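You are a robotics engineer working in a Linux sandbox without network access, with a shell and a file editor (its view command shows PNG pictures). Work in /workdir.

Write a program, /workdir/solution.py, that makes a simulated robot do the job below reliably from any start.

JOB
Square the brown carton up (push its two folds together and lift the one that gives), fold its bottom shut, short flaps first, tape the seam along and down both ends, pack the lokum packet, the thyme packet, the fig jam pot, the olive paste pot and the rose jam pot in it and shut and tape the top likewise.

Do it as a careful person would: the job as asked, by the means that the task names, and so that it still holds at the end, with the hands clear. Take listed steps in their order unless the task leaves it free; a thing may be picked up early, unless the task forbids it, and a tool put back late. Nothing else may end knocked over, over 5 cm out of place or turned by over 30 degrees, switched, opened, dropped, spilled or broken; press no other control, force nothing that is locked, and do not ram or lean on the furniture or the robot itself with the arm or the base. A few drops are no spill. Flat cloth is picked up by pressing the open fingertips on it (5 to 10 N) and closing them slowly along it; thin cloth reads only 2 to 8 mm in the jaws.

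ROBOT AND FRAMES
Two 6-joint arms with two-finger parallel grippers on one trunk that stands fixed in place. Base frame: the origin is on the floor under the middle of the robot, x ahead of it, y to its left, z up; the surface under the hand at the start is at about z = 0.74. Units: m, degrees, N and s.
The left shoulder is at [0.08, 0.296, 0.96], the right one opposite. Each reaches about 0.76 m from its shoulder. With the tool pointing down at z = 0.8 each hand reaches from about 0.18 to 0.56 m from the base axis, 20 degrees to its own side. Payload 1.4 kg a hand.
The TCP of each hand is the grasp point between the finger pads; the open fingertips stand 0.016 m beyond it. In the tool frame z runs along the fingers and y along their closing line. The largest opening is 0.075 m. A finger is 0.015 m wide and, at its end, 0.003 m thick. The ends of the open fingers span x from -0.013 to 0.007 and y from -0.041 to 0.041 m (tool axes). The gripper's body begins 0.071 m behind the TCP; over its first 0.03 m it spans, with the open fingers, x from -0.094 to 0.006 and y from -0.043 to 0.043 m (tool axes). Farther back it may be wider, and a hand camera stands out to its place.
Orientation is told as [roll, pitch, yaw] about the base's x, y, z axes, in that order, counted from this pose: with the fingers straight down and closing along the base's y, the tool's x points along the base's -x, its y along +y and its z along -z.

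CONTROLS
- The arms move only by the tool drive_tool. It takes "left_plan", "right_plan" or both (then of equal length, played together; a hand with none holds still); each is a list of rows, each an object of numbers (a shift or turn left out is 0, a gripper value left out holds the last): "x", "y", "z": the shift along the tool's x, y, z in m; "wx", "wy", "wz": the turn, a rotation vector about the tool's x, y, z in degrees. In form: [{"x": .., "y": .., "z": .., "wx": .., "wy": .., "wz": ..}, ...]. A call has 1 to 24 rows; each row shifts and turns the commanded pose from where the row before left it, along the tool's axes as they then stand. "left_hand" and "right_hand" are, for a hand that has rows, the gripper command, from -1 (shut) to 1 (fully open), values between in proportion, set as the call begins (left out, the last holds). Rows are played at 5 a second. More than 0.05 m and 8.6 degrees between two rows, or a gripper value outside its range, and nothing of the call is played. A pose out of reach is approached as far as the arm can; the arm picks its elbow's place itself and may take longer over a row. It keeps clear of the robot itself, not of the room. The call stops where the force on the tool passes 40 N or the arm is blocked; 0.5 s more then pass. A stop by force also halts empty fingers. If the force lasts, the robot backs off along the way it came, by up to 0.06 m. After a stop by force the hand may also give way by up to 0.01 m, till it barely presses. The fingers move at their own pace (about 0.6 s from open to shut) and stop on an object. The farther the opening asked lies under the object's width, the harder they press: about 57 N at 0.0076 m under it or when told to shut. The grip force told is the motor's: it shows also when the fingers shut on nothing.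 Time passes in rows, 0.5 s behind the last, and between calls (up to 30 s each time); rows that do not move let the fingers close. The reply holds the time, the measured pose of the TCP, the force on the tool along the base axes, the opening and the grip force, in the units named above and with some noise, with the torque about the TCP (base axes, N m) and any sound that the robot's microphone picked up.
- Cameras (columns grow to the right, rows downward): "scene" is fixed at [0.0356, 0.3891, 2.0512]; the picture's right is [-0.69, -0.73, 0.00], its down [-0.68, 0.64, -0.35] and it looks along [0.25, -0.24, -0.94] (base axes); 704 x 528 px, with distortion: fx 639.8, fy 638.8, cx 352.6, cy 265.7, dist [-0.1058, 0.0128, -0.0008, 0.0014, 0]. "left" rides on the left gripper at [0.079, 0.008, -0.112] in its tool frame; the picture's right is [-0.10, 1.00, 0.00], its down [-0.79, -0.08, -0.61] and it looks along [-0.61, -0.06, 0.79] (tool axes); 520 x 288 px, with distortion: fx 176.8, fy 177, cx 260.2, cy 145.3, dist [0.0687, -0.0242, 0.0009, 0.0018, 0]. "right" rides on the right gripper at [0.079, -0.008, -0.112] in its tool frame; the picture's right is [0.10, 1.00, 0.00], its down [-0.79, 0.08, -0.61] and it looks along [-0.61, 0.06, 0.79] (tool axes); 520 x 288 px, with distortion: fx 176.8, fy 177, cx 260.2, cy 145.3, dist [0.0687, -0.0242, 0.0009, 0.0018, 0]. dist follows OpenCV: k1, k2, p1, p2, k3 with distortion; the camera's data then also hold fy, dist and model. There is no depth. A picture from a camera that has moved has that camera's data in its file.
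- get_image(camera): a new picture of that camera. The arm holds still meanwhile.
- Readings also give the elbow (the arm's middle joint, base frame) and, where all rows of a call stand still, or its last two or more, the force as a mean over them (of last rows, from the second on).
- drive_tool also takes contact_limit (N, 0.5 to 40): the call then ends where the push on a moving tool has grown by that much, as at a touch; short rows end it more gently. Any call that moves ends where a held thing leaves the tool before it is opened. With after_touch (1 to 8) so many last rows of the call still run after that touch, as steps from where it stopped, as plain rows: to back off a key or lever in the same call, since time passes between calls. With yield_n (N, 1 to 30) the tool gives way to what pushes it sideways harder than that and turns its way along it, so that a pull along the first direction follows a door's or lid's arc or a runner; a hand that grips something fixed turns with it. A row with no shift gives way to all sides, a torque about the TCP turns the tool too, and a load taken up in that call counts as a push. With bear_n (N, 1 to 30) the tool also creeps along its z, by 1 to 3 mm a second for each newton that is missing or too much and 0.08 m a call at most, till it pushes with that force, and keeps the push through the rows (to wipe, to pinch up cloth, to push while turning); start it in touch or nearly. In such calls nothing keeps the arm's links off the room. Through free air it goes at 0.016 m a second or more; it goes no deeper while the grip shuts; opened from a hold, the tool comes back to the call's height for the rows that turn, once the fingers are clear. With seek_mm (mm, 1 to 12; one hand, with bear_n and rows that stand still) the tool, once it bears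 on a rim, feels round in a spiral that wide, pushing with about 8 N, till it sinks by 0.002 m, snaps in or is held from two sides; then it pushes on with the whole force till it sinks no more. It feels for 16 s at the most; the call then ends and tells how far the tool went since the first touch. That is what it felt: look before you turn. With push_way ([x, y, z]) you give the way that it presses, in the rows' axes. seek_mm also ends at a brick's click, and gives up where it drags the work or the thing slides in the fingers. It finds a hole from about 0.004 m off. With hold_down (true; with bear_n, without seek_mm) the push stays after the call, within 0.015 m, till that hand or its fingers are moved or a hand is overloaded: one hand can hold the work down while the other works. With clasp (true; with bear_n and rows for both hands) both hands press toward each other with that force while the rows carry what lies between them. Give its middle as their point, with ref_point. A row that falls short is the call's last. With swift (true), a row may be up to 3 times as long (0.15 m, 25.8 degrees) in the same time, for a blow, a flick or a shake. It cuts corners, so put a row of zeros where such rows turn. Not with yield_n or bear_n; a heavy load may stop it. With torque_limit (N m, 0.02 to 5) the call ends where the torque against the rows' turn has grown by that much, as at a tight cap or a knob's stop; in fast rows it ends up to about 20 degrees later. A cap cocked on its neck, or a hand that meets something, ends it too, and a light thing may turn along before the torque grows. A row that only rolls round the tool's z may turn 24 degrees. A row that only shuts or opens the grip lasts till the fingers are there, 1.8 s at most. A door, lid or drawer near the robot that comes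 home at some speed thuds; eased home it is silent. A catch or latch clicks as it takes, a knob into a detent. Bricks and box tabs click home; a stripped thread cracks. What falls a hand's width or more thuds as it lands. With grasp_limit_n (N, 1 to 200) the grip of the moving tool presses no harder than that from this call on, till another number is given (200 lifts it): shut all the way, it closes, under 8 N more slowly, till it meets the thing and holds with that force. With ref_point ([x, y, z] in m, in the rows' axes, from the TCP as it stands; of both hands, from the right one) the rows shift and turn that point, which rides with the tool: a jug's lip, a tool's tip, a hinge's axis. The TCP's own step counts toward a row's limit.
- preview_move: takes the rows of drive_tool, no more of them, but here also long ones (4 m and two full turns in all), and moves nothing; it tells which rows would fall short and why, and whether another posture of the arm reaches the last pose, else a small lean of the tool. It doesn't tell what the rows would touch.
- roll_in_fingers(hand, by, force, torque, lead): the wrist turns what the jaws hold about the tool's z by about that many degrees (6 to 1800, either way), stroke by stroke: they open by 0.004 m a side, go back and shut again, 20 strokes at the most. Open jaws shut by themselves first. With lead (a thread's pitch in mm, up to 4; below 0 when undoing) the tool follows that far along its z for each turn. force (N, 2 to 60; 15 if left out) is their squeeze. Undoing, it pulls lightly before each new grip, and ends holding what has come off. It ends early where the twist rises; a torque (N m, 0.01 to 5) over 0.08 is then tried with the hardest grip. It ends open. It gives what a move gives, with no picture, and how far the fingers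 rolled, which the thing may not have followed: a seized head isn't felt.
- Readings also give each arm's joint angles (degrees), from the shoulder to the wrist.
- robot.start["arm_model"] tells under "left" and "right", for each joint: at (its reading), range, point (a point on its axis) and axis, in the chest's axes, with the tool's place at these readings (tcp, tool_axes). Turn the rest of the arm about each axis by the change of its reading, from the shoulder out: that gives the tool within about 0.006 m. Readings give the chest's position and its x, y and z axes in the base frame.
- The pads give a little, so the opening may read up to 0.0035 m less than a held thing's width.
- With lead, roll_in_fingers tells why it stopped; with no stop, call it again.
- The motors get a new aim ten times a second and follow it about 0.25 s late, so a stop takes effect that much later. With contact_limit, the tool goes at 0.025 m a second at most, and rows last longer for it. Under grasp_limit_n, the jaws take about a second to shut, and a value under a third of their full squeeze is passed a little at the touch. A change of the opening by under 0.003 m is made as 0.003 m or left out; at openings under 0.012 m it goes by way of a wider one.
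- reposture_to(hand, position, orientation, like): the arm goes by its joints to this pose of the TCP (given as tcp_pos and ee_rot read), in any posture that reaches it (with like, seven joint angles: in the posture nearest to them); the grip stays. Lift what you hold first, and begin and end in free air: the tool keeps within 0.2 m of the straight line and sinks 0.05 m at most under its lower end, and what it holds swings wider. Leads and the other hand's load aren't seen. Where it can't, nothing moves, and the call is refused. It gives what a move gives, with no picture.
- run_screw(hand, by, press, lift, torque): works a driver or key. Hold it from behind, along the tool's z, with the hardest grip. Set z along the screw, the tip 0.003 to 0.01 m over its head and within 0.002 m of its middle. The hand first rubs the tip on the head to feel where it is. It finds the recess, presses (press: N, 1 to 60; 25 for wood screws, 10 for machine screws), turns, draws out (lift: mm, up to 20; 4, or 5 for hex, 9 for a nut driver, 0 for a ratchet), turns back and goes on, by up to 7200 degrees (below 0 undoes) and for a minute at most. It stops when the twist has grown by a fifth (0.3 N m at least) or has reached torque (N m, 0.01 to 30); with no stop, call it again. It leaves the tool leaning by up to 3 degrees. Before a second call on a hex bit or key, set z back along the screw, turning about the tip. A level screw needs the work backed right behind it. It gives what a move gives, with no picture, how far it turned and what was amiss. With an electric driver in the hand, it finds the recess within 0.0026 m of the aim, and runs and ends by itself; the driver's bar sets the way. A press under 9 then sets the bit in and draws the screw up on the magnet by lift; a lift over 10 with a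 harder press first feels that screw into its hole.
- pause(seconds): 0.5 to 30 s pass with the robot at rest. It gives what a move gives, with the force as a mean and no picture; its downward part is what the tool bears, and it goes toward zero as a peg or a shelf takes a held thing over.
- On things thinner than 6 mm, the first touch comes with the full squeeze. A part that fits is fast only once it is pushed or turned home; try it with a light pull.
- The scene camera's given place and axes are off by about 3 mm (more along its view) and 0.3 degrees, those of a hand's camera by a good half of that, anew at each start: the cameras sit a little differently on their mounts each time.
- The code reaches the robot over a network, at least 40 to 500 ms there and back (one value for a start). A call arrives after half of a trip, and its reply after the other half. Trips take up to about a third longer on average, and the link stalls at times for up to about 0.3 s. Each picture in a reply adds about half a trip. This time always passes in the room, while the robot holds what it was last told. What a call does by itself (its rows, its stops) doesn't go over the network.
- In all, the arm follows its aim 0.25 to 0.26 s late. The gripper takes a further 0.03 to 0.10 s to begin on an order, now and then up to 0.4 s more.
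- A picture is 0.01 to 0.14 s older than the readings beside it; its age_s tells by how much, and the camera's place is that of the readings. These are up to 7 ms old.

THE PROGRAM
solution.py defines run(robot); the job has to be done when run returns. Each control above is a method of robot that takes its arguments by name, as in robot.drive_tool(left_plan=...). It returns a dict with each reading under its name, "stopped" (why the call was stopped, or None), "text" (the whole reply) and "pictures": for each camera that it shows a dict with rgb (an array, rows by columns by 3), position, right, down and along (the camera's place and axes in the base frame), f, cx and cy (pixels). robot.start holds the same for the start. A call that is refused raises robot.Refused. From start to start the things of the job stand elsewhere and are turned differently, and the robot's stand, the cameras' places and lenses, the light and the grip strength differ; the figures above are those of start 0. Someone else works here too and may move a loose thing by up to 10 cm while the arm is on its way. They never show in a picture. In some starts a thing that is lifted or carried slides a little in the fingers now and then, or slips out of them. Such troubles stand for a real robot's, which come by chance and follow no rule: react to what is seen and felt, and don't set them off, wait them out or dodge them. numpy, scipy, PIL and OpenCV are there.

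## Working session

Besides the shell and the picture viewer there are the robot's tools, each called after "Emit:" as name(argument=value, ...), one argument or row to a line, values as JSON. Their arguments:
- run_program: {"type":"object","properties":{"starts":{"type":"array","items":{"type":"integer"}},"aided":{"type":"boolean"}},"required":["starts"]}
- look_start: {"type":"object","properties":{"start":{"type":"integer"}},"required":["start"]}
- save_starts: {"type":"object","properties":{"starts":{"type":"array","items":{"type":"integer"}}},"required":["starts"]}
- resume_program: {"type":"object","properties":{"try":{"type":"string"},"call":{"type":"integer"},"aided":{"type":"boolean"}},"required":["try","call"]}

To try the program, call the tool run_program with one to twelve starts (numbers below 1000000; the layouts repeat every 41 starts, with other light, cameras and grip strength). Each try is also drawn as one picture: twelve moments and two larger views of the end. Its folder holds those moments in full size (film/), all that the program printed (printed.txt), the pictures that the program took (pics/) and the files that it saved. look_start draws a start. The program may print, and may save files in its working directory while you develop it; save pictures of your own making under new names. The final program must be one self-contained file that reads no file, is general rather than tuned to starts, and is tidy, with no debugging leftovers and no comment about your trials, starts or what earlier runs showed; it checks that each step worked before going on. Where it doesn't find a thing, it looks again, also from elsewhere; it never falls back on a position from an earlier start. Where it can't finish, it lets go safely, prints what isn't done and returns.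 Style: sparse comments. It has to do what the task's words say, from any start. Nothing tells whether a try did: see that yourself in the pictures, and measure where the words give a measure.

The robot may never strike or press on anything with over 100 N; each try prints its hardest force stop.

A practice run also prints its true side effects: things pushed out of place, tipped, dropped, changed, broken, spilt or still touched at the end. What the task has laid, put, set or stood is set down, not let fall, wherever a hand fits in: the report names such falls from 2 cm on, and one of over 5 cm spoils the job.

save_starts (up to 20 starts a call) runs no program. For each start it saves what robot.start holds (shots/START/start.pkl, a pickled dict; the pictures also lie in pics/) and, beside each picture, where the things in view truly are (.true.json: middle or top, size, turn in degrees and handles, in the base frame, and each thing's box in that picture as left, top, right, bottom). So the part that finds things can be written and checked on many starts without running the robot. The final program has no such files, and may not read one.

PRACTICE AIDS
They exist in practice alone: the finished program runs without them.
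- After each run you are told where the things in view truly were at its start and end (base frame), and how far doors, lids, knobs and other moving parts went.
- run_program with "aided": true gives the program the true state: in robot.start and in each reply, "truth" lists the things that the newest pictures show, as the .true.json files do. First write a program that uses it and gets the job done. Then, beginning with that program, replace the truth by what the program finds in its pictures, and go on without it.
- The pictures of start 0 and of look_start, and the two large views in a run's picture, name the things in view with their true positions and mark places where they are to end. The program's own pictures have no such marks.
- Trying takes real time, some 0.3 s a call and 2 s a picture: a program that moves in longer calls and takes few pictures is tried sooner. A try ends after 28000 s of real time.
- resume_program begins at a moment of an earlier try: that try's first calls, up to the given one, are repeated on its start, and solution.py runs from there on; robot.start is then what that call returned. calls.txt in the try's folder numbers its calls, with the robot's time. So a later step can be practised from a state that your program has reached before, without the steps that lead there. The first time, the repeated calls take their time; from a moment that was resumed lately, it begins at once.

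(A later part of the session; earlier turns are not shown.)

```bash
cd /workdir; cat lab.py; cat job.py; cat solution.py
```

```text
import pickle, os
from core import *
np.set_printoptions(precision=4,suppress=True,linewidth=200)
OFF={34:dict(left=V(-.8,2.3,-2.4,4.1,.5,-1.7),right=V(.2,2.2,-3,3.2,1.2,-1.9))}
def tr(rep):
    return {t['name'].replace('brown carton','c').replace(' flap','').replace(' ','_'):t for t in rep.get('truth',[])}
import copy, atexit, glob
class Counted:
    def __init__(s,r): s.r=r; s.n=0; s.start=r.start; s.Refused=r.Refused; s.states={}; s.g=None
    def keep(s):
        if s.g is not None:
            d={k:v for k,v in s.g.__dict__.items() if k not in ('robot','reply')}
            s.states[s.n]=pickle.dumps(d)
    def dump(s):
        s.keep(); pickle.dump(s.states,open('state.pkl','wb'))
    def __getattr__(s,k):
        f=getattr(s.r,k)
        def g(**a):
            s.keep()
            out=f(**a); s.n+=1
            if out.get('stopped'): print('  STOP#',s.n,out['stopped'][:110])
            ex=[l for l in out.get('text','').split('\n') if l and not l.startswith(('time','left_','right_','chest','left joints','right joints','truth','stopped','picture','scene','left:','right:'))]
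            if ex and k!='get_image': print('  TXT#',s.n,' | '.join(ex)[:200])
            return out
        return g
def lab(robot,st=34,resume=None,cls=Rig):
    c=Counted(robot)
    if resume:
        d=sorted(glob.glob(f'/workdir/runs/{resume[0]}*'))[-1]
        c.states={k:v for k,v in pickle.load(open(d+'/state.pkl','rb')).items() if k<=resume[1]}; c.n=resume[1]
        g=cls.__new__(cls); g.__dict__.update(pickle.loads(c.states[c.n])); g.robot=c; g.reply=robot.start
    else:
        g=cls(c); g.mem={}
        if st:
            for h in SIDE: g.arms[h].offset=OFF[st][h]; g.arms[h].restart()
    c.g=g; atexit.register(c.dump); LAB.append(c)
    return g
LAB=[]
def done():
    for c in LAB: c.dump()
def show(g,tag='',hands=SIDE):
    for h in hands:
        a=g.arms[h]
        print(f"{tag} #{g.robot.n} {h[0]} tip{(a.tip*1000).round(0)} err{((a.tip-a.aim.pose@TIP)*1000).round(1)} rot{turn_of(a.pose.R@a.aim.pose.R.T).round(1)} F{a.felt} w{a.width}")
def snap(g,tag,cams=('scene',),quiet=False):
    T={}
    for c in cams:
        r=g.robot.get_image(camera=c)
        r['q']={h:g.arms[h].q for h in SIDE}; r['offset']={h:g.arms[h].offset for h in SIDE}; r['width']={h:g.arms[h].width for h in SIDE}
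        cv2.imwrite(f'pics/s{tag}_{c}.png',r['pictures'][c]['rgb'][...,::-1])
        pickle.dump(r,open(f'pics/s{tag}_{c}.pkl','wb')); T.update(tr(r))
    ab=lambda k:''.join(w[0] for w in k.split('_')[1:])
    if not quiet: print(tag,f'#{g.robot.n}',' '.join(f"{ab(k)}={T[k]['now']:.0f}" for k in sorted(T) if 'now' in T[k]), *[f"{k[-3:]}{T[k].get('centre',T[k].get('top'))} y{T[k]['yaw']:.0f} t{T[k].get('tilt')}" for k in ('c','red_tape_gun') if k in T])
    return T
def chisel(p,R,w=.075):
    return tip_at(p,R,V(-.001,(w/2+.002)*np.sign(-R[2,1]),.016))
def low(a,w=None):
    w=a.width if w is None else w
    return a.pose@V(-.001,(w/2+.002)*np.sign(-a.pose.R[2,1]),.016)
def frame(T):
    R=rz(T['c']['yaw']); return Pose(V(*T['c']['centre'][:2],TABLE)-.1*R[:,0],R)
def mount(g,h):
    p=pickle.load(open('/workdir/shots/34/start.pkl','rb')); c=p['pictures'][h]
    said=Pose(p[h+'_tcp_pos'],Rotation.from_euler('xyz',p[h+'_ee_rot'],degrees=True).as_matrix()@DOWN)
    return said.inv()@Pose(c['position'],np.column_stack([c['right'],c['down'],c['along']]))
def look(g,h,target,frm,dist,floor=.765):
    M=mount(g,h); best=None; al=-unit(frm)
    for r in range(0,360,10):
        R0=axes(al,x=np.cross(al,V(.3,.5,.1)))@rz(r)
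        P=Pose(V(*target)-dist*al,R0)@M.inv()
        lowest=min((P@V(x,y,z))[2] for x,y,z in [(0,0,.016),(-.094,.045,-.07),(-.094,-.045,-.07),(.1,0,-.11),(-.08,0,-.2)])
        s=min(g.arms[h].room(P),30)+min(0,lowest-floor)*3000-.05*abs(solve(h,P)[0][5])
        if best is None or s>best[0]: best=(s,P)
    return best
def truepic(r,h):
    c=dict(r['pictures'][h])
    if h=='scene': return c
    said=forward(h,r['q'][h]); cam=Pose(c['position'],np.column_stack([c['right'],c['down'],c['along']]))
    t=forward(h,r['q'][h]+r['offset'][h])@said.inv()@cam
    c.update(position=t.p,right=t.R[:,0],down=t.R[:,1],along=t.R[:,2]); return c
from plan import *
def truecarton(g,T):
    c=g.mem.get('carton') or Carton(Pose(T['c']['centre'],rz(T['c']['yaw'])))
    pts={}
    for k,t in T.items():
        w=k.split('_')
        if k=='c': pts['front']=t['centre']
        elif w[0]=='c' and len(w)==3:
            if w[2]=='wall': pts[w[1]]=t['centre']; c.angle=180-t['now'] if w[1]=='back' else t['now']
            else: pts[w[1],w[2]]=t['centre']; c.flaps[w[1],w[2]]=t['now']
    P=Carton(Pose(),c.angle,c.flaps).plates()
    A=np.array([P[k][0].p for k in pts]); B=np.array(list(pts.values()))
    R=Rotation.align_vectors(B-B.mean(0),A-A.mean(0))[0].as_matrix()
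    c.pose=Pose(B.mean(0)-R@A.mean(0),R); c.res=np.abs(c.pose@A-B).max(); g.mem['carton']=c
    return c
def state(g,tag,cams=('scene',)):
    if getattr(g.robot.r,'dry',0) is True:
        for c in cams: g.robot.get_image(camera=c)
        return g.mem['carton']
    T=snap(g,tag,cams,True); c=truecarton(g,T)
    seen=lambda w,e: '' if f'c_{w}_{e}' in T else '?'
    print(tag,f'#{g.robot.n}',(c.pose.p*1000).round(0),'long',c.pose.R[:,0].round(2),'top',c.pose.R[:,1].round(2),f'th{c.angle:.0f}',*[e[0].upper()+':'+' '.join(f"{w[0]}{c.flaps[w,e]:.0f}{seen(w,e)}" for w in WALLS) for e in ENDS],f'res{c.res*1000:.0f}' if c.res>.003 else '')
    return c
def rooms(g,h,way):
    return round(min(g.arms[h].room(a.pose if isinstance(a,Aim) else a) for a in way))
FIXED34=[(Pose((.75,-.14,TABLE+.07),rz(-8)),V(.115,.215,.07)),(Pose((.79,-.145,TABLE+.135),rz(-8)),V(.08,.215,.135)),(Pose((.598,.34,TABLE+.025),rz(-77)),V(.135,.075,.025))]
GUN34=(Pose((.514,-.446,.769),rz(7)),V(.154,.065,.029))
def space(g,h,carton=True,gun=True):
    o=g.arms['left' if h=='right' else 'right']
    boxes=TRUNK+[TOP]+FIXED34+([GUN34] if gun else [])+(list(g.mem['carton'].plates().values()) if carton else [])
    return Space(boxes,arm_balls(o.hand,solve(o.hand,o.aim.pose)[0],np.vstack([hand_balls(o.width)]+g.mem.get('held_'+o.hand,[]))))
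def travel(g,h,goal,width=None,**k):
    a=g.arms[h]; goal=goal.pose if isinstance(goal,Aim) else goal
    balls=np.vstack([hand_balls(max(a.width,width or 0))]+g.mem.get('held_'+h,[]))
    for _ in range(3):
        way=find_way(a,solve(h,a.aim.pose)[0],solve(h,goal)[0],space(g,h,**k),balls)
        if g.move(**{h:[forward(h,q) for q in way]},joints=True,speed=.2,spin=40): break
    if width is not None and abs(width-a.width)>.003: g.jaws(h,width)
from lab import *
def tumble(g,W,z0,z1,target,half=(.122,.0735)):
    """W: frame on the table under the centre. Turns the top away from the robot."""
    def hand(h,B,out,f):
        s=SIDE[h]; R=ry(18)@axes(V(sind(38),-s*cosd(38),0),y=Z); at=V(-.010 if s>0 else .005,0,.016)
        return Aim(B@tip_at(V(0,s*(.1035+out),0),R,at),-s*f*B.R[:,1],at)
    B0=W+z0*Z; B1=Pose(target.p+z1*Z,target.R@ry(90))
    def mid(t):
        B=B0.toward(B1,t); B.p[2]=TABLE+half[0]*sind(90*t)+half[1]*cosd(90*t)+.02; return B
    way=[mid(t) for t in np.linspace(0,1,7)]+[B1+.005*Z]
    print('rooms',[rooms(g,h,[hand(h,B,0,0) for B in [B0]+way]) for h in SIDE])
    both=lambda f:{h:f(h) for h in SIDE}
    g.move(**both(lambda h:hand(h,B0+.08*Z,.06,0)),joints=True,grip=dict(left=1,right=1))
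    g.move(**both(lambda h:hand(h,B0,.02,0)))
    g.move(**both(lambda h:[hand(h,B0,0,0),hand(h,B0,0,4)]),speed=.04,wait=1); show(g); state(g,'t0')
    g.move(**both(lambda h:[hand(h,B,0,4) for B in way]),speed=.08,spin=25); show(g); state(g,'t1')
    g.move(**both(lambda h:[hand(h,B1,0,4),hand(h,B1,0,0),hand(h,B1,.03,0)]),speed=.04)
    return state(g,'t2')
def ground(c):
    a=c.pose.R[:,0]; a=a*np.sign(a[1])
    return Pose(V(*c.pose.p[:2],TABLE),rz(heading(a)-90))
def short_aim(W,h,rim,a,f,r=.052,out=0):
    s=SIDE[h]; lean=50-25*a/135
    n=V(0,s*cosd(a),sind(a)); d=V(0,-s*sind(a),cosd(a))
    R=axes(V(0,-s*sind(lean),-cosd(lean)),x=V(0,s,0))
    return Aim(W@tip_at(V(0,s*.1018,rim-.004)+r*d+(.004+out)*n,R),-f*(W.R@n))
def stand(g,W,L,target):
    """Stands the lying carton up by the long flap on top. W: under the walls' centre."""
    Rg=axes(V(cosd(22),sind(22),0),y=-Z); e=V(-.122,0,.1453); p0=35
    def at(p,pitch,gap=0,out=0,F=W):
        R=ry(pitch)@Rg; return F@tip_at(p-out*ry(pitch)[:,0],R,V(0,gap/2,-.012))
    pre=at(e+V(-.06,0,-.012),p0,.05); top=e+V(0,0,L*sind(p0)+.145*(cosd(p0)-1)-.005)
    travel(g,'right',pre,.05)
    g.move(right=[at(e-.012*Z,p0,.05),at(e+.02*Z+.012*X,p0,.05)],speed=.07); state(g,'s0',['scene','right'])
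    g.move(right=at(e+.045*Z+.025*X,p0),speed=.07,grip=dict(right=-1),wait=1); show(g,'',['right']); state(g,'s0b',['scene','right'])
    g.move(right=at(top,p0),speed=.12,wait=1); show(g,'',['right']); state(g,'s1',['scene','right'])
    a=at(top,p0); b=at(V(.072,0,L),90,F=target)
    way=[a.toward(b,t)+(.012+.03*sind(180*t))*Z for t in (.25,.5,.75,1)]
    g.move(right=way,wait=1); show(g,'',['right']); state(g,'s2')
    g.move(right=b+(-.004*Z),speed=.04,wait=1); g.jaws('right',.05); g.move(right=b+.05*Z+V(0,-.02,0))
    c=g.mem['carton']; c.pose=Pose(target.p+(L-.122)*Z,target.R@ry(90)@W.R.T@c.pose.R)
    return state(g,'s3')
def short_aim(W,h,rim,a,f,r=.052,out=0,x=0):
    s=SIDE[h]; lean=50-25*a/135
    n=V(0,s*cosd(a),sind(a)); d=V(0,-s*sind(a),cosd(a))
    R=axes(V(0,-s*sind(lean),-cosd(lean)),x=V(0,s,0))
    return Aim(W@tip_at(V(x,s*.1018,rim-.004)+r*d+(.004+out)*n,R),-f*(W.R@n))
def apart(g,L,R,wl=0,wr=0):
    P=lambda a:a.pose if isinstance(a,Aim) else a
    a=arm_balls('left',solve('left',P(L))[0],hand_balls(wl)); b=arm_balls('right',solve('right',P(R))[0],hand_balls(wr))
    return round(1000*(np.linalg.norm(a[:,None,:3]-b[:,:3],axis=2)-a[:,None,3]-b[:,3]).min())
def pinch(W,h,x,y,z,lean=35,out=0):
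    s=SIDE[h]; R=axes(V(0,-s*sind(lean),-cosd(lean)),x=V(0,s,0))
    return W@tip_at(V(x,s*y,z+out),R)
def hold(g,h,c,wall,end,y=.05):
    W=ground(c); P=c.plates()[wall,end][0]; e=W.inv()@(P@V(0,ENDS[end]*(FLAP/2-.015),0))
    at=lambda out:pinch(W+W.R@V(0,e[1],0),h,e[0],y,e[2]-.012,out=out)
    g.jaws(h,.04); travel(g,h,at(.045)); g.move(**{h:at(0)},speed=.08); w=g.jaws(h,0)
    g.move(**{h:Aim(at(0),(0,0,-2))}); return w
def letgo(g,h):
    a=g.arms[h]; g.move(**{h:a.aim.pose}); g.jaws(h,.04); g.move(**{h:a.aim.pose+V(0,.02*SIDE[h],.045)})
def stand(g,c,target,az=10,p0=45):
    """target: frame on the table under the middle of the held (back) wall."""
    W=ground(c); P=c.plates()['back','bottom'][0]; edge=P@V(0,-FLAP/2,0); L=.244
    W=Pose(V(*edge[:2],TABLE),W.R); hgt=edge[2]-TABLE; e=V(0,0,hgt)
    Rg=axes(V(cosd(az),sind(az),0),y=-Z)
    def at(p,pitch,gap=0,F=W):
        R=ry(pitch)@Rg; return F@tip_at(p+.024*ry(pitch)[:,0],R,V(-.003,gap/2,.016))
    gap=.05; under=V(-.004,0,-.002)
    way=[at(e+under+V(-.045,0,0),p0,gap),at(e+under,p0,gap),at(e+V(.012,0,.025),p0,gap)]
    top=e+V(0,0,L*sind(p0)+hgt*(cosd(p0)-1)-.005)
    a=at(top,p0); b=at(V(0,0,L),86,F=target)
    arc=[a.toward(b,t)+(.008+.03*sind(180*t))*Z for t in (.25,.5,.75,1)]
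    print('rooms',[rooms(g,'right',[w]) for w in way+[a]+arc])
    g.jaws('right',gap); travel(g,'right',way[0]); g.settle('right')
    g.move(right=way[1],speed=.05); show(g,'',['right']); state(g,'s0',['scene','right'])
    g.move(right=way[2],speed=.07)
    g.move(right=at(e+V(.025,0,.05),p0),speed=.07,grip=dict(right=-1),wait=1); show(g,'',['right']); state(g,'s0b',['scene','right'])
    g.move(right=a,speed=.12,wait=1)
    g.move(right=arc,wait=1); show(g,'',['right']); state(g,'s2')
    g.move(right=Aim(b,(0,0,-1.5)),speed=.04,wait=1)
    if getattr(g.robot.r,'dry',0) is True:
        c.pose=Pose(V(0,0,0),target.R@ry(90)@W.R.T@c.pose.R); c.pose.p=target.p+.122*Z-c.plates()['back'][0].p
    return state(g,'s3')
def door_aim(B,th,a,f,d=.05,r=.052,out=0):
    """B: frame on the table under the inner back-left corner."""
    t=V(-sind(th),cosd(th),0); w=V(cosd(th),sind(th),0); lean=50-25*a/135
    n=w*cosd(a)+Z*sind(a); up=Z*cosd(a)-w*sind(a)
    R=axes(V(0,-sind(lean),-cosd(lean)),x=Y)
    return Aim(B@tip_at(d*t+.0018*w+.169*Z+r*up+(.005+out)*n,R),-f*(B.R@n))
def slide(g,h,c,wall,end,y=.05,lean=45):
    W=ground(c); P=c.plates()[wall,end][0]; e=W.inv()@(P@V(0,ENDS[end]*(FLAP/2-.015),0))
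    P=pinch(W+W.R@V(0,e[1],0),h,e[0],y,e[2]-.010,lean=lean); P=tip_at(P@TIP,ry(-3)@P.R)
    print('slide room',rooms(g,h,[P]))
    g.move(**{h:g.arms[h].aim.pose}); g.jaws(h,.022); g.move(**{h:P},speed=.08); w=g.jaws(h,0)
    g.move(**{h:Aim(P,(0,0,-1.5))}); return w
def stand(g,c,target,az=3,p0=25,end='bottom',wall='back',L=.244,last=84):
    """target: frame on the table under the middle of the held wall."""
    W=ground(c); P=c.plates()[wall,end][0]; edge=P@V(0,ENDS[end]*FLAP/2,0)
    W=Pose(V(*edge[:2],TABLE),W.R); hgt=edge[2]-TABLE
    Rg=axes(V(cosd(az),sind(az),0),y=-Z)
    def at(p,pitch,gap=0,F=W,lie=None):
        R=ry(pitch)@Rg; return F@tip_at(p+.026*ry(pitch if lie is None else lie)[:,0],R,V(-.003,gap/2,.016))
    e=lambda phi:V(L,0,0)+ry(phi)@V(-L,0,hgt)
    way=[at(e(0)+V(-.05,0,-.008),p0,.05),at(e(0)+V(0,0,-.008),p0,.05)]
    b=at(V(0,0,L),last,F=target); a=at(e(p0-5),p0)
    arc=[a.toward(b,t)+(.008+.03*sind(180*t)+.012*(t<.9))*Z for t in (.25,.5,.75,1)]
    print('rooms',[rooms(g,'right',[w]) for w in way+[a]+arc])
    g.jaws('right',.05); travel(g,'right',way[0]); g.settle('right')
    g.move(right=way[1],speed=.06)
    g.move(right=[at(e(3),p0,.022),at(e(12),p0,.022)],speed=.07,grip=dict(right=.022/.0375-1)); state(g,'s0',['scene','right'])
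    g.move(right=a,speed=.07,grip=dict(right=-1),wait=1); show(g,'',['right']); state(g,'s1',['scene','right'])
    g.move(right=arc,wait=1); show(g,'',['right']); state(g,'s2')
    g.move(right=Aim(b,(0,0,-1.5)),speed=.04,wait=1)
    if getattr(g.robot.r,'dry',0) is True:
        c.pose=Pose(V(0,0,0),target.R@ry(90)@W.R.T@c.pose.R); c.pose.p=target.p+(L-.122)*Z-c.plates()[wall][0].p
    return state(g,'s3')
def flap_grip(c,h,wall,end,y=.05,lean=45,splay=None,out=0,depth=.025):
    """Pinch pose on a long flap of the standing carton."""
    W=ground(c); P=c.plates()[wall][0]; s=SIDE[h]; side=np.sign((W.inv()@P.p)[0]-0)
    a=c.flaps[wall,end] if splay is None else -splay
    H=Pose(P.p+V(0,0,HIGH_WALL/2),W.R@ry(-side*a))
    R=axes(V(0,-s*sind(lean),-cosd(lean)),x=V(0,s,0))
    return H@tip_at(V(0,s*(y+out*.5),FLAP-depth+out),R)
def take_flap(g,h,c,wall,end,**k):
    at=lambda out:flap_grip(c,h,wall,end,out=out,**k)
    print('grip rooms',rooms(g,h,[at(.045)]),rooms(g,h,[at(0)]))
    g.jaws(h,.04); travel(g,h,at(.045)); g.move(**{h:at(0)},speed=.08); w=g.jaws(h,0)
    g.move(**{h:Aim(at(0),(0,0,-1.5))}); return w
def leave(g,h):
    a=g.arms[h]; P=a.aim.pose; g.move(**{h:P}); g.jaws(h,.035); g.move(**{h:P@Pose((0,0,-.02))+V(0,.01*SIDE[h],.028)},speed=.1)
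def box(c,wall):
    """Frame on the table under the squared carton's middle, from the held wall."""
    P=c.plates()[wall][0]; W=ground(c); side=np.sign((W.inv()@P.p)[0])
    return Pose(V(*P.p[:2],TABLE)-side*.0718*W.R[:,0],W.R)
def push_aim(W,h,rim,a,f,x=0,r=.058,out=0):
    return short_aim(W,h,rim,a,f,r=r,out=out+.001,x=x)
def push_aim(W,h,rim,a,f,x=0,r=.058,out=0,lean=42,spin=0):
    s=SIDE[h]; lean=lean-12*a/135
    n=V(0,s*cosd(a),sind(a)); d=V(0,-s*sind(a),cosd(a))
    R=turn(-s*spin*n)@axes(V(0,-s*sind(lean),-cosd(lean)),x=V(0,s,0))
    return Aim(W@tip_at(V(x,s*.1018,rim-.004)+r*d+(.005+out)*n,R),-f*(W.R@n))
PUSH=dict(right=dict(lean=32,spin=8),left=dict(lean=45,spin=3))
def fold_short(g,h,c,rim,end):
    W=box(c,'front'); A=lambda a,f,**k:push_aim(W,h,rim,a,f,x=-np.interp(a,(30,75),(.012,.004)),**PUSH[h],**k)
    out=.025+.1*cosd(c.angle)/sind(c.angle)
    print('short rooms',rooms(g,h,[A(0,0,out=out)]+[A(a,0) for a in range(0,136,15)]))
    travel(g,h,A(0,0,out=out),.075)
    g.move(**{h:[A(0,0,out=out-.02),A(0,2)]+[A(a,4.5) for a in range(15,91,15)]+[A(110,4),A(125,4)]},speed=.06,wait=3)
    g.move(**{h:[A(a,0) for a in (110,90,70)]+[A(45,0,out=.02),A(45,0,out=.02).pose+V(0,.03*SIDE[h],.04)]},speed=.1)
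    return state(g,'fs'+h,['scene',h])
def long_aim(W,h,rim,a,f,r=.058,out=0,y=.008,lean=55):
    s=SIDE[h]; n=V(-s*cosd(a),0,sind(a)); d=V(s*sind(a),0,cosd(a))
    R=ry(-10)@axes(V(0,-s*sind(lean),-cosd(lean)),x=V(0,s,0))
    return Aim(W@tip_at(V(-s*.0718,s*y,rim)+r*d+(.007+out)*n,R),-f*(W.R@n))
def crease_aim(W,h,rim,a,f,r=.052,out=0):
    s=SIDE[h]; n=V(0,s*cosd(a),sind(a)); d=V(0,-s*sind(a),cosd(a)); lean=np.interp(a,(90,135),(42,30))
    R=ry(-8)@axes(V(0,-s*sind(lean),-cosd(lean)),x=V(0,s,0))
    return Aim(W@tip_at(V(0,s*.1018,rim-.004)+r*d+(.005+out)*n,R),-f*(W.R@n))
both=lambda f:{h:f(h) for h in SIDE}
ROLLER=V(.142,-.057,0)
def gun_grip(beta=25,x=-.05):
    return tip_at(V(x,-.023,-.018),axes(V(sind(beta),0,-cosd(beta)),x=-X))
def gun_at(W,y,z,psi):
    """Gun pose with the roller's axis at (0,y,z) of W; it travels along W's y."""
    R=np.column_stack([-V(0,sind(psi),cosd(psi)),-V(0,cosd(psi),-sind(psi)),-X])
    return W@Pose(V(0,y,z)-R@ROLLER,R)
GUNBALLS=np.array([[x,-.023,0,.019] for x in np.linspace(-.14,-.02,6)]+[[.037+.03*cosd(a),.003+.03*sind(a),0,.034] for a in range(0,360,60)]+[[.13,-.047,z,.022] for z in (-.012,.012)]+[[.1,-.04,0,.03]])
def held_gun(grip):
    return np.column_stack([grip.inv()@GUNBALLS[:,:3],GUNBALLS[:,3]])
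def gun_grip(beta,flip,x=-.05):
    return tip_at(V(x,-.023,-.018),axes(V(sind(beta),0,-cosd(beta)),x=flip*X))
def leaning(az,lean):
    """Tool pointing toward az, lean from the vertical, camera underneath."""
    return rz(az)@ry(-lean)@DOWN
def long_aim(W,h,rim,a,f,r=.056,out=0):
    s=SIDE[h]; n=V(s*cosd(a),0,sind(a)); d=V(-s*sind(a),0,cosd(a))
    R=leaning(-110,50) if s>0 else leaning(10,45)
    return Aim(W@tip_at(V(s*.0718,s*np.interp(a,(40,80),(0,.02)),rim)+r*d+(.007+out)*n,R),-f*(W.R@n))
def frame_of(c,h=45):
    a=c.pose.R[:,0]; return Pose(V(*c.pose.p[:2],TABLE),rz(h+wrap(heading(a)-90-h,180)))
def hold_aim(W,rim,a,f,y=.05,az=-90,lean=25):
    z=rim+.0035+.031*cosd(a)/sind(a)
    return Aim(W@tip_at(V(0,y,z),leaning(az,lean)),(0,0,-f))
def hinge(W,wall,rim):
    """y along the crease, z up, x inward."""
    az,half,drop={'front':(0,.07,0),'back':(180,.07,0),'right':(90,.1,.004),'left':(-90,.1,.004)}[wall]
    return W@Pose(R=rz(az))@Pose((-half,0,rim-drop))
class Push:
    def __init__(s,H,R,r=.06,way=1,along=lambda a:0,off=.008): s.H,s.R,s.r,s.way,s.along,s.off=H,R,r,way,along,off
    def aim(s,a,f=0,out=0):
        F=s.H@Pose(R=ry(a)); R=s.R(a) if callable(s.R) else s.R
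        return Aim(tip_at(F@V(-s.way*(s.off+out),s.along(a),s.r),R),s.way*f*F.R[:,0])
    def angle(s,arm):
        p=s.H.inv()@arm.tip
        return np.degrees(np.arctan2(p[0],p[2])+s.way*np.arcsin(min(1,s.off/np.hypot(p[0],p[2]))))
def sweep(g,pushes,a0,a1,f0,fmax,step=12):
    way=np.sign(a1-a0); f={h:f0 for h in pushes}; got=a0
    for k in range(int(abs(a1-a0)/step*2)+4):
        a=got+way*min(step,way*(a1-got))
        g.move(**{h:p.aim(a,f[h]*min(1,(k+1)/3)) for h,p in pushes.items()},speed=.07)
        now={h:p.angle(g.arms[h]) for h,p in pushes.items()}
        for h in f: f[h]=np.clip(f[h]+.2*way*(a-now[h]),0,fmax) if k>1 else f[h]
        got=np.mean(list(now.values())); print(f'   {a:.0f}:',*[f'{now[h]:.0f}/{f[h]:.1f}' for h in f],end='')
        if way*(a1-got)<4: break
    print(); return f
def lack(arm):
    """The force that the hand still lacks to be at its aim."""
    pose,points,spins=chain(arm.hand,arm.q+arm.offset); at=arm.aim.at
    J=np.cross(spins,pose@at-points)
    return np.linalg.solve(J.T@(J/STIFFNESS[:,None])+3e-4*np.eye(3),arm.aim.pose@at-pose@at)
def sweep(g,pushes,angles,force,fmax,gain=.8):
    extra={h:np.zeros(3) for h in pushes}
    for a in angles:
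        aims={}
        for h,p in pushes.items():
            aim=aims[h]=p.aim(a,force(a)); aim.force=aim.force+p.H.R@ry(a)@extra[h]
            aim.force*=min(1,fmax/(np.linalg.norm(aim.force)+1e-9))
        g.move(**aims,speed=.07)
        for h,p in pushes.items():
            arm=g.arms[h]; F=p.H.R@ry(a); f=F.T@(arm.aim.force+gain*lack(arm)); extra[h]=f-V(p.way*force(a),0,0)
            print(f' {a}{h[0]} e{(F.T@(arm.tip-arm.aim.pose@TIP)*1000).round(0)} f{f.round(0)}',end='')
        print()
def roll_aim(W,F,y,z,psi,fy=0,fz=0):
    return Aim(gun_at(W,y,z,psi)@F,W.R@V(0,fy,fz),F.inv()@ROLLER)
def gun_state(g,W,F,tag,cams=('scene',)):
    a=g.right; m=W.inv()@(a.pose@F.inv()); e=W.inv()@(a.aim.pose@F.inv()@ROLLER)
    s=f"{tag} #{g.robot.n} roller{(m@ROLLER*1000).round(0)} aim{(e*1000).round(0)} F{(W.R.T@a.felt).round(0)} L{(W.R.T@g.left.felt).round(0)}"
    if getattr(g.robot.r,'dry',0) is True: return
    T=snap(g,tag,cams,True); t=T.get('red_tape_gun'); d=None
    if t: d=W.inv()@t['centre']-m.p; s+=f" off{(d*1000).round(0)} dh{((W.inv()@t['handles'][0]-m@V(-.094,-.0166,0))*1000).round(0)}"
    try: c=truecarton(g,T); s+=f" box{(W.inv()@c.pose.p*1000).round(0)} h{heading(W.R.T@frame_of(c).R[:,0]):.0f} f{c.flaps['front','bottom']:.0f} b{c.flaps['back','bottom']:.0f}"
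    except Exception as x: s+=' nobox'
    print(s,[(k,v) for k,v in T.items() if 'tape' in k and k!='red_tape_gun'] or '')
    return d
import sys
sys.path.insert(0,'/workdir')
from job import *
def run(robot):
    g=lab(robot,resume=('040',228)); dry=getattr(robot,'dry',0) is True; c=g.mem['carton']; a=g.right
    W0=frame_of(c); W=W0+W0.R@V(0,-.008,-.008); F=gun_grip(15,1,-.045); top=.1765
    A=lambda *p:roll_aim(W,F,*p)
    H=lambda f,up=0,out=0:Aim(W0@tip_at(V(.053+out,-.03,top+up),leaning(-120,40)),(0,0,-f))
    P=g.left.aim.pose; g.move(left=[P,P+W.R@V(0,.01,.03)]); g.move(left=P+W.R@V(.1,.05,.06),grip=dict(left=-1)); gun_state(g,W0,F,'a',['scene','left'])
    g.move(left=H(0,.04,.06))
    g.move(right=A(.0,top+.012,35,0,-8),speed=.04); gun_state(g,W0,F,'b')
    g.move(right=A(.08,top+.012,55,0,-8),speed=.04); gun_state(g,W0,F,'c',['scene','left'])
    g.move(left=[H(0,.015),H(0),H(14)],speed=.06)
    g.move(right=[A(.10,top+.012,60,0,-4),A(.113,top+.006,65,-1,-2),A(.1155,top-.008,68,-3,0)],speed=.03); gun_state(g,W0,F,'d')
    g.move(right=A(.1155,top-.06,68,-4,0),speed=.03); gun_state(g,W0,F,'e',['scene','left'])
    for psi in (45,30,15):
        g.move(right=A(.1155+max(0,40-psi)*.0004,top-.06,psi,-4,0),speed=.03,spin=20); gun_state(g,W0,F,f'p{psi}')
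    g.move(right=[A(.13,top-.06,15),A(.15,top-.065,15)],speed=.03); gun_state(g,W0,F,'z',['scene','left'])
    done()
```

```bash
cd /workdir; cat plan.py carton.py dry.py pv.py dev.py; ls runs/041*; python pv.py 041 3 0.7 sa_scene sc_scene sd_scene se_scene sp45_scene sp30_scene sp15_scene sz_scene
```

```text
from carton import *

# ---------------------------------------------------------------- keeping clear

TRUNK = [(Pose((0.04, 0, 0.875)), V(0.12, 0.42, 0.018)), (Pose((-0.04, 0, 1.2)), V(0.04, 0.04, 0.35))]
TOP = (Pose((0.7, 0, TABLE - 0.5)), V(0.56, 1, 0.5))
FINGER = np.array([[-0.003, 0.002, 0.009, 0.008], [-0.008, 0.004, -0.008, 0.014], [-0.014, 0.007, -0.028, 0.02],
                   [-0.008, 0.014, -0.058, 0.018], [-0.04, 0.013, -0.052, 0.02], [-0.072, 0.013, -0.064, 0.02]])
PALM = np.array([[-0.015, 0.025, -0.085, 0.022], [-0.015, -0.025, -0.085, 0.022], [-0.072, 0.025, -0.085, 0.022],
                 [-0.072, -0.025, -0.085, 0.022], [-0.044, 0, -0.115, 0.036], [-0.044, 0, -0.1664, 0.04],
                 [0.085, 0, -0.118, 0.022], [0.035, 0, -0.115, 0.018]])


def hand_balls(width):
    finger = FINGER + V(0, width / 2, 0, 0)
    return np.vstack([finger, finger * V(1, -1, 1, 1), PALM])


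def arm_balls(hand, q, balls):
    pose, points, _ = chain(hand, q)
    links = np.vstack([np.linspace(points[1], points[2], 4)[1:], np.linspace(points[2], points[3], 6)[1:],
                       points[3:5].mean(0)])
    return np.vstack([np.column_stack([pose @ balls[:, :3], balls[:, 3]]),
                      np.column_stack([links, np.full(len(links), 0.043)])])


def box_balls(pose, half, size=0.035):
    counts = np.ceil(half / size).astype(int)
    grid = np.meshgrid(*[((np.arange(n) + 0.5) / n * 2 - 1) * h for n, h in zip(counts, half)])
    centres = pose @ np.column_stack([part.ravel() for part in grid])
    return np.column_stack([centres, np.full(len(centres), 0.85 * np.linalg.norm(half / counts))])


class Space:
    def __init__(self, boxes, balls=None):
        self.p = np.array([pose.p for pose, _ in boxes])
        self.R = np.array([pose.R for pose, _ in boxes])
        self.half = np.array([half for _, half in boxes])
        self.balls = balls

    def clearance(self, balls):
        """For each ball, its distance to the nearest thing."""
        over = np.abs(np.einsum('nbi,bij->nbj', balls[:, None, :3] - self.p, self.R)) - self.half
        gap = (np.linalg.norm(np.maximum(over, 0), axis=2) + np.minimum(over.max(2), 0)).min(1)
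        if self.balls is not None:
            apart = np.linalg.norm(balls[:, None, :3] - self.balls[:, :3], axis=2) - self.balls[:, 3]
            gap = np.minimum(gap, apart.min(1))
        return gap - balls[:, 3]


def find_way(arm, start, goal, space, balls, margin=0.02):
    """Joint angles to pass through between two postures."""
    weight = V(1, 1, 0.8, 0.5, 0.5, 0.3)
    ends = [space.clearance(arm_balls(arm.hand, q, balls)) for q in (start, goal)]

    def span(a, b):
        return np.linalg.norm((a - b) * weight)

    def clear(q):
        need = margin
        for end, gap in zip((start, goal), ends):
            need = np.minimum(need, gap - 0.003 + 0.001 * span(q, end))
        return (space.clearance(arm_balls(arm.hand, q, balls)) >= need).all()

    def free(a, b):
        steps = np.linspace(a, b, int(span(a, b) / 2.5) + 2)
        return all(clear(q) for q in np.vstack([steps[2::4], steps[::4], steps[1::2]]))

    if free(start, goal):
        return [goal]
    rng = np.random.default_rng(0)
    low, high = LOW + 6 + V(0, 0, 34, 0, 0, 0), HIGH - 6
    trees = [[[start]], [[goal]]]
    for attempt in range(1500):
        mine, other = trees[attempt % 2], trees[1 - attempt % 2]
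        aim = np.clip(start + rng.random() * (goal - start) + rng.normal(0, 10 + attempt / 30, 6) / weight, low, high)
        base = min(mine, key=lambda way: span(way[-1], aim))
        q = base[-1] + (aim - base[-1]) * min(1, 25 / span(base[-1], aim))
        if not clear(q) or not free(base[-1], q):
            continue
        mine.append(base + [q])
        meet = min(other, key=lambda way: span(way[-1], q))
        if free(q, meet[-1]):
            way = mine[-1] + meet[::-1]
            way = way[::-1] if attempt % 2 else way
            short = []
            while len(way) > 1:
                way = way[next(k for k in range(len(way) - 1, 0, -1) if k == 1 or free(way[0], way[k])):]
                short.append(way[0])
            return short
    raise Trouble(f'the {arm.hand} arm finds no free way')
from core import *

# ---------------------------------------------------------------- the carton

LONG, WIDE, HIGH_WALL, CARD, FLAP, SLOT = 0.2, 0.14, 0.102, 0.0035, 0.071, 0.003
WALLS = ('front', 'right', 'back', 'left')
ENDS = {'bottom': -1, 'top': 1}


class Carton:
    """Its axes: x along the front wall, y from bottom to top, z from the front wall to the back wall."""

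    def __init__(self, pose, angle=2.0, flaps=None):
        self.pose, self.angle = pose, angle
        self.flaps = dict(flaps or {(wall, end): 0.0 for wall in WALLS for end in ENDS})

    def plates(self):
        """Each wall and flap as a pose (z inward) and half sizes."""
        slant = V(cosd(self.angle), 0, sind(self.angle))
        corner = -(LONG * X + WIDE * slant) / 2
        out = {}
        for wall, way, length in zip(WALLS, (X, slant, -X, -slant), (LONG, WIDE, LONG, WIDE)):
            R = np.column_stack([way, Y, np.cross(way, Y)])
            middle = Pose(corner + way * length / 2 - R[:, 2] * CARD / 2, R)
            half = HIGH_WALL / 2 - (0.004 if length == WIDE else 0)
            out[wall] = (self.pose @ middle, V(length / 2, half, CARD / 2))
            for end, s in ENDS.items():
                hinge = middle @ Pose((0, s * half, 0), rx(s * self.flaps[wall, end]))
                out[wall, end] = (self.pose @ hinge @ Pose((0, s * FLAP / 2, 0)), V(length / 2 - SLOT, FLAP / 2, CARD / 2))
            corner = corner + way * length
        return out
import sys,os; sys.path.insert(0,'/workdir')
import lab as labmod
from lab import *
class Fake:
    dry=True
    class Refused(Exception): pass
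    def __init__(s,st=34):
        s.start=pickle.load(open(f'/workdir/shots/{st}/start.pkl','rb')); s.t=0
        import dev; s.start['truth']=list(dev.truth(st).values())
        s.cmd=None; s.w={h:.075 for h in SIDE}
    def sync(s):
        g=labmod.LAB[-1].g
        if s.cmd is None: s.cmd={h:g.arms[h].sent for h in SIDE}; s.w={h:g.arms[h].width for h in SIDE}
    def rep(s):
        r={'stopped':None,'text':'','pictures':{}}
        for h in SIDE:
            q,m=solve(h,s.cmd[h]); 
            r[h+'_tcp_pos']=s.cmd[h].p; r[h+'_ee_rot']=Rotation.from_matrix(s.cmd[h].R@DOWN).as_euler('xyz',degrees=True)
            r[h+'_joint angles']=list(np.insert(q,2,0)); r[h+'_gripper_width']=s.w[h]; r[h+'_ft_force']=[0,0,0]
        return r
    def drive_tool(s,**a):
        s.sync()
        for h in SIDE:
            lo=99
            for r in a.get(h+'_plan',[]):
                s.cmd[h]=s.cmd[h]@Pose([r.get(k,0) for k in 'xyz'],turn([r.get('w'+k,0) for k in 'xyz'])); lo=min(lo,solve(h,s.cmd[h])[1])
            if lo<1.5: print('   TIGHT',h,'call',labmod.LAB[-1].n+1,round(lo,1),solve(h,s.cmd[h])[0].round(0))
            if h+'_hand' in a: s.w[h]=(a[h+'_hand']+1)*.0375
        s.t+=.7+.2*len(a.get('left_plan') or a.get('right_plan'))
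        return s.rep()
    def pause(s,seconds): s.sync(); s.t+=seconds; return s.rep()
    def get_image(s,camera): return {'stopped':None,'text':'','pictures':{camera:s.start['pictures'][camera]}}
if __name__=='__main__':
    os.makedirs('/tmp/dry/pics',exist_ok=True); os.chdir('/tmp/dry')
    import runpy; f=Fake(); runpy.run_path('/workdir/solution.py')['run'](f); print('dry time',f.t)
import sys,glob,os
from dev import *
# usage: pv.py run cols scale name1 name2 ... (prefix match in pics/ or film/), crop with name:x0,y0,x1,y1
run=sorted(glob.glob('/workdir/runs/*'+sys.argv[1]+'*'))[-1] if sys.argv[1]!='-' else sorted(glob.glob('/workdir/runs/*'))[-1]
ims=[]
for n in sys.argv[4:]:
    n,_,c=n.partition(':')
    fs=sorted(glob.glob(f'{run}/pics/{n}*.png')) if not n.startswith('f') else sorted(glob.glob(f'{run}/film/{n[1:]}*.png'))
    for f in fs:
        im=cv2.imread(f)[...,::-1]
        if 'left' in os.path.basename(f) or 'right' in os.path.basename(f): im=im[::-1,::-1]
        if c:
            x0,y0,x1,y1=map(int,c.split(',')); im=im[y0:y1,x0:x1]
        k=float(sys.argv[3])
        if k>10: k=k/im.shape[1]
        im=cv2.resize(np.ascontiguousarray(im),None,fx=k,fy=k,interpolation=cv2.INTER_CUBIC if k>1 else cv2.INTER_AREA)
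        im=(255*(im/255.)**.75).astype(np.uint8)
        cv2.putText(im,os.path.basename(f)[:-4],(4,14),0,.5,(0,255,255),1)
        ims.append(im)
save('/workdir/v/a.png',sheet(ims,int(sys.argv[2])))
import pickle, json, numpy as np, cv2
def proj(p,P):
    P=np.asarray(P,float); d=P-np.asarray(p['position'])
    x=d@np.asarray(p['right']); y=d@np.asarray(p['down']); z=d@np.asarray(p['along'])
    z=np.where(z>1e-3,z,np.nan)
    x=x/z;y=y/z
    k1,k2,p1,p2,k3=p.get('dist',[0]*5)
    r=x*x+y*y
    r=np.where(r<3.2,r,np.nan)
    g=1+k1*r+k2*r*r+k3*r**3
    u=x*g+2*p1*x*y+p2*(r+2*x*x); v=y*g+p1*(r+2*y*y)+2*p2*x*y
    return np.stack([p['f']*u+p['cx'],p.get('fy',p['f'])*v+p['cy']],-1)
def top(p,z=0.745,x0=0.05,x1=0.95,y0=-0.8,y1=0.6,res=0.002):
    xs=np.arange(x1,x0,-res); ys=np.arange(y1,y0,-res)
    X,Y=np.meshgrid(xs,ys,indexing='ij')
    uv=np.nan_to_num(proj(p,np.stack([X,Y,np.full_like(X,z)],-1)),nan=-10).astype(np.float32)
    return cv2.remap(p['rgb'],uv[...,0],uv[...,1],cv2.INTER_CUBIC)
def load(i):
    return pickle.load(open(f'/workdir/shots/{i}/start.pkl','rb'))
def truth(i):
    T={}
    for c in ['scene','left','right']:
        for t in json.load(open(f'/workdir/shots/{i}/pics/000_{c}.true.json'))['things']: T[t['name']]=t
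    return T
def save(n,im): cv2.imwrite(n,im[...,::-1] if im.ndim==3 else im)
def sheet(ims,cols):
    h=max(i.shape[0] for i in ims); w=max(i.shape[1] for i in ims)
    out=np.zeros((h*((len(ims)+cols-1)//cols),w*cols,3),np.uint8)
    for k,i in enumerate(ims):
        if i.ndim==2: i=np.dstack([i]*3)
        out[k//cols*h:k//cols*h+i.shape[0],k%cols*w:k%cols*w+i.shape[1]]=i
    return out
calls.txt
film
film.png
pics
printed.txt
solution.py
state.pkl
```

View /workdir/v/a.png

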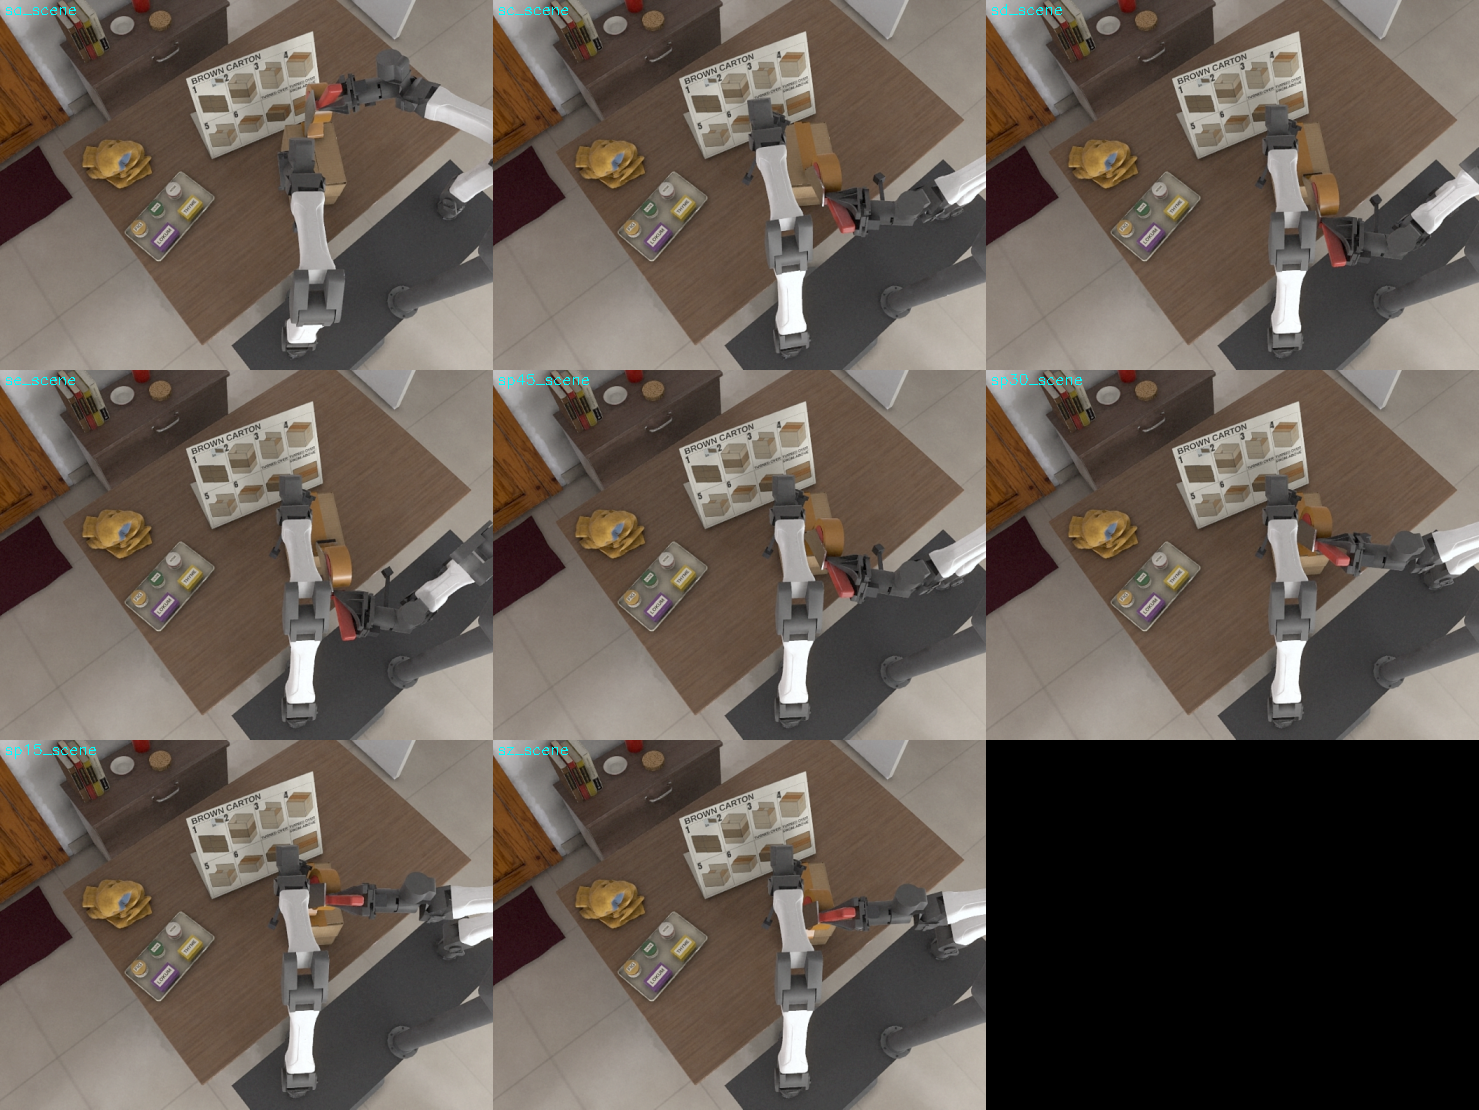

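```bash
cd /workdir; cat runs/041*/printed.txt; tail -30 runs/041*/calls.txt | cut -c1-150
```

```text
a #230 roller[ -7. -62. 180.] aim[  0. -65. 188.] F[ 0. -3.  2.] L[-3. -5. -0.] off[-2. 10.  4.] dh[-4. 10.  4.] box[  0.   0. 121.] h0 f90 b90 
  TXT# 234 heard: rip, rip, rip
b #234 roller[ -3. -12. 184.] aim[  0.  -8. 181.] F[-1. -3.  4.] L[-2.  5. -1.] off[-4.  9. -4.] dh[-5.  9. -5.] box[  0.  -0. 121.] h0 f90 b90 
  TXT# 236 heard: rip, rip
c #236 roller[ -3.  69. 185.] aim[ -0.  72. 180.] F[ 0. -4.  3.] L[-1.  5. -1.] off[-4.  3. -8.] dh[ -7.   4. -11.] box[ -0.   0. 121.] h-0 f90 b90 
  TXT# 240 heard: rip
d #240 roller[-17.  88. 185.] aim[  0. 108. 161.] F[ 1. -1.  3.] L[ 1. -1. 16.] off[-2.  1. -9.] dh[ -6.   1. -12.] box[ -0.   0. 121.] h0 f90 b90 
e #242 roller[-18.  76. 178.] aim[  0. 108. 109.] F[-0.  1. 11.] L[ 0.  0. 15.] off[-3.  2. -6.] dh[ -6.   1. -12.] box[ -0.   0. 121.] h0 f90 b90 
  TXT# 245 heard: rip
p45 #245 roller[ -4.  52. 184.] aim[  0. 108. 109.] F[-2.  2.  0.] L[ 1. -0. 16.] off[-4.  6. -6.] dh[ -6.   7. -11.] box[ -0.   0. 121.] h0 f90 b90 
p30 #247 roller[ 23.  53. 187.] aim[ -0. 112. 108.] F[-1.  1.  2.] L[ 1. -0. 15.] off[-5.  6. -5.] dh[-6.  9. -8.] box[ -0.   0. 121.] h0 f90 b90 
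p15 #249 roller[ 41.  58. 187.] aim[  0. 118. 109.] F[-7.  5. -3.] L[ 2.  1. 17.] off[-5.  9. -2.] dh[-7. 11. -4.] box[  9.   0. 121.] h0 f90 b90 
  TXT# 251 heard: snap
z #251 roller[ 38. 124. 159.] aim[  0. 142. 103.] F[ 2. -2.  4.] L[ 1. -1. 16.] off[-7.  4. -3.] dh[-8.  5. -4.] box[  5.   0. 121.] h0 f90 b90 
224 433.0 s get_image
225 433.1 s get_image
226 436.1 s drive_tool
227 436.2 s get_image
228 436.3 s get_image
229 438.3 s drive_tool
230 439.7 s drive_tool
231 439.8 s get_image
232 439.9 s get_image
233 441.6 s drive_tool
234 445.4 s drive_tool
235 445.5 s get_image
236 449.7 s drive_tool
237 449.8 s get_image
238 449.9 s get_image
239 453.1 s drive_tool
240 457.0 s drive_tool
241 457.1 s get_image
242 459.5 s drive_tool
243 459.6 s get_image
244 459.7 s get_image
245 462.9 s drive_tool
246 463.0 s get_image
247 465.2 s drive_tool
248 465.3 s get_image
249 467.5 s drive_tool
250 467.6 s get_image
251 469.4 s drive_tool
252 469.5 s get_image
253 469.6 s get_image
```

```bash
cd /workdir
python pv.py 041 3 500 sc_scene:380,130,540,320 se_scene:380,130,540,320 sz_scene:380,130,540,320 sa_left sc_left sz_left
```

```text
(no output)
```

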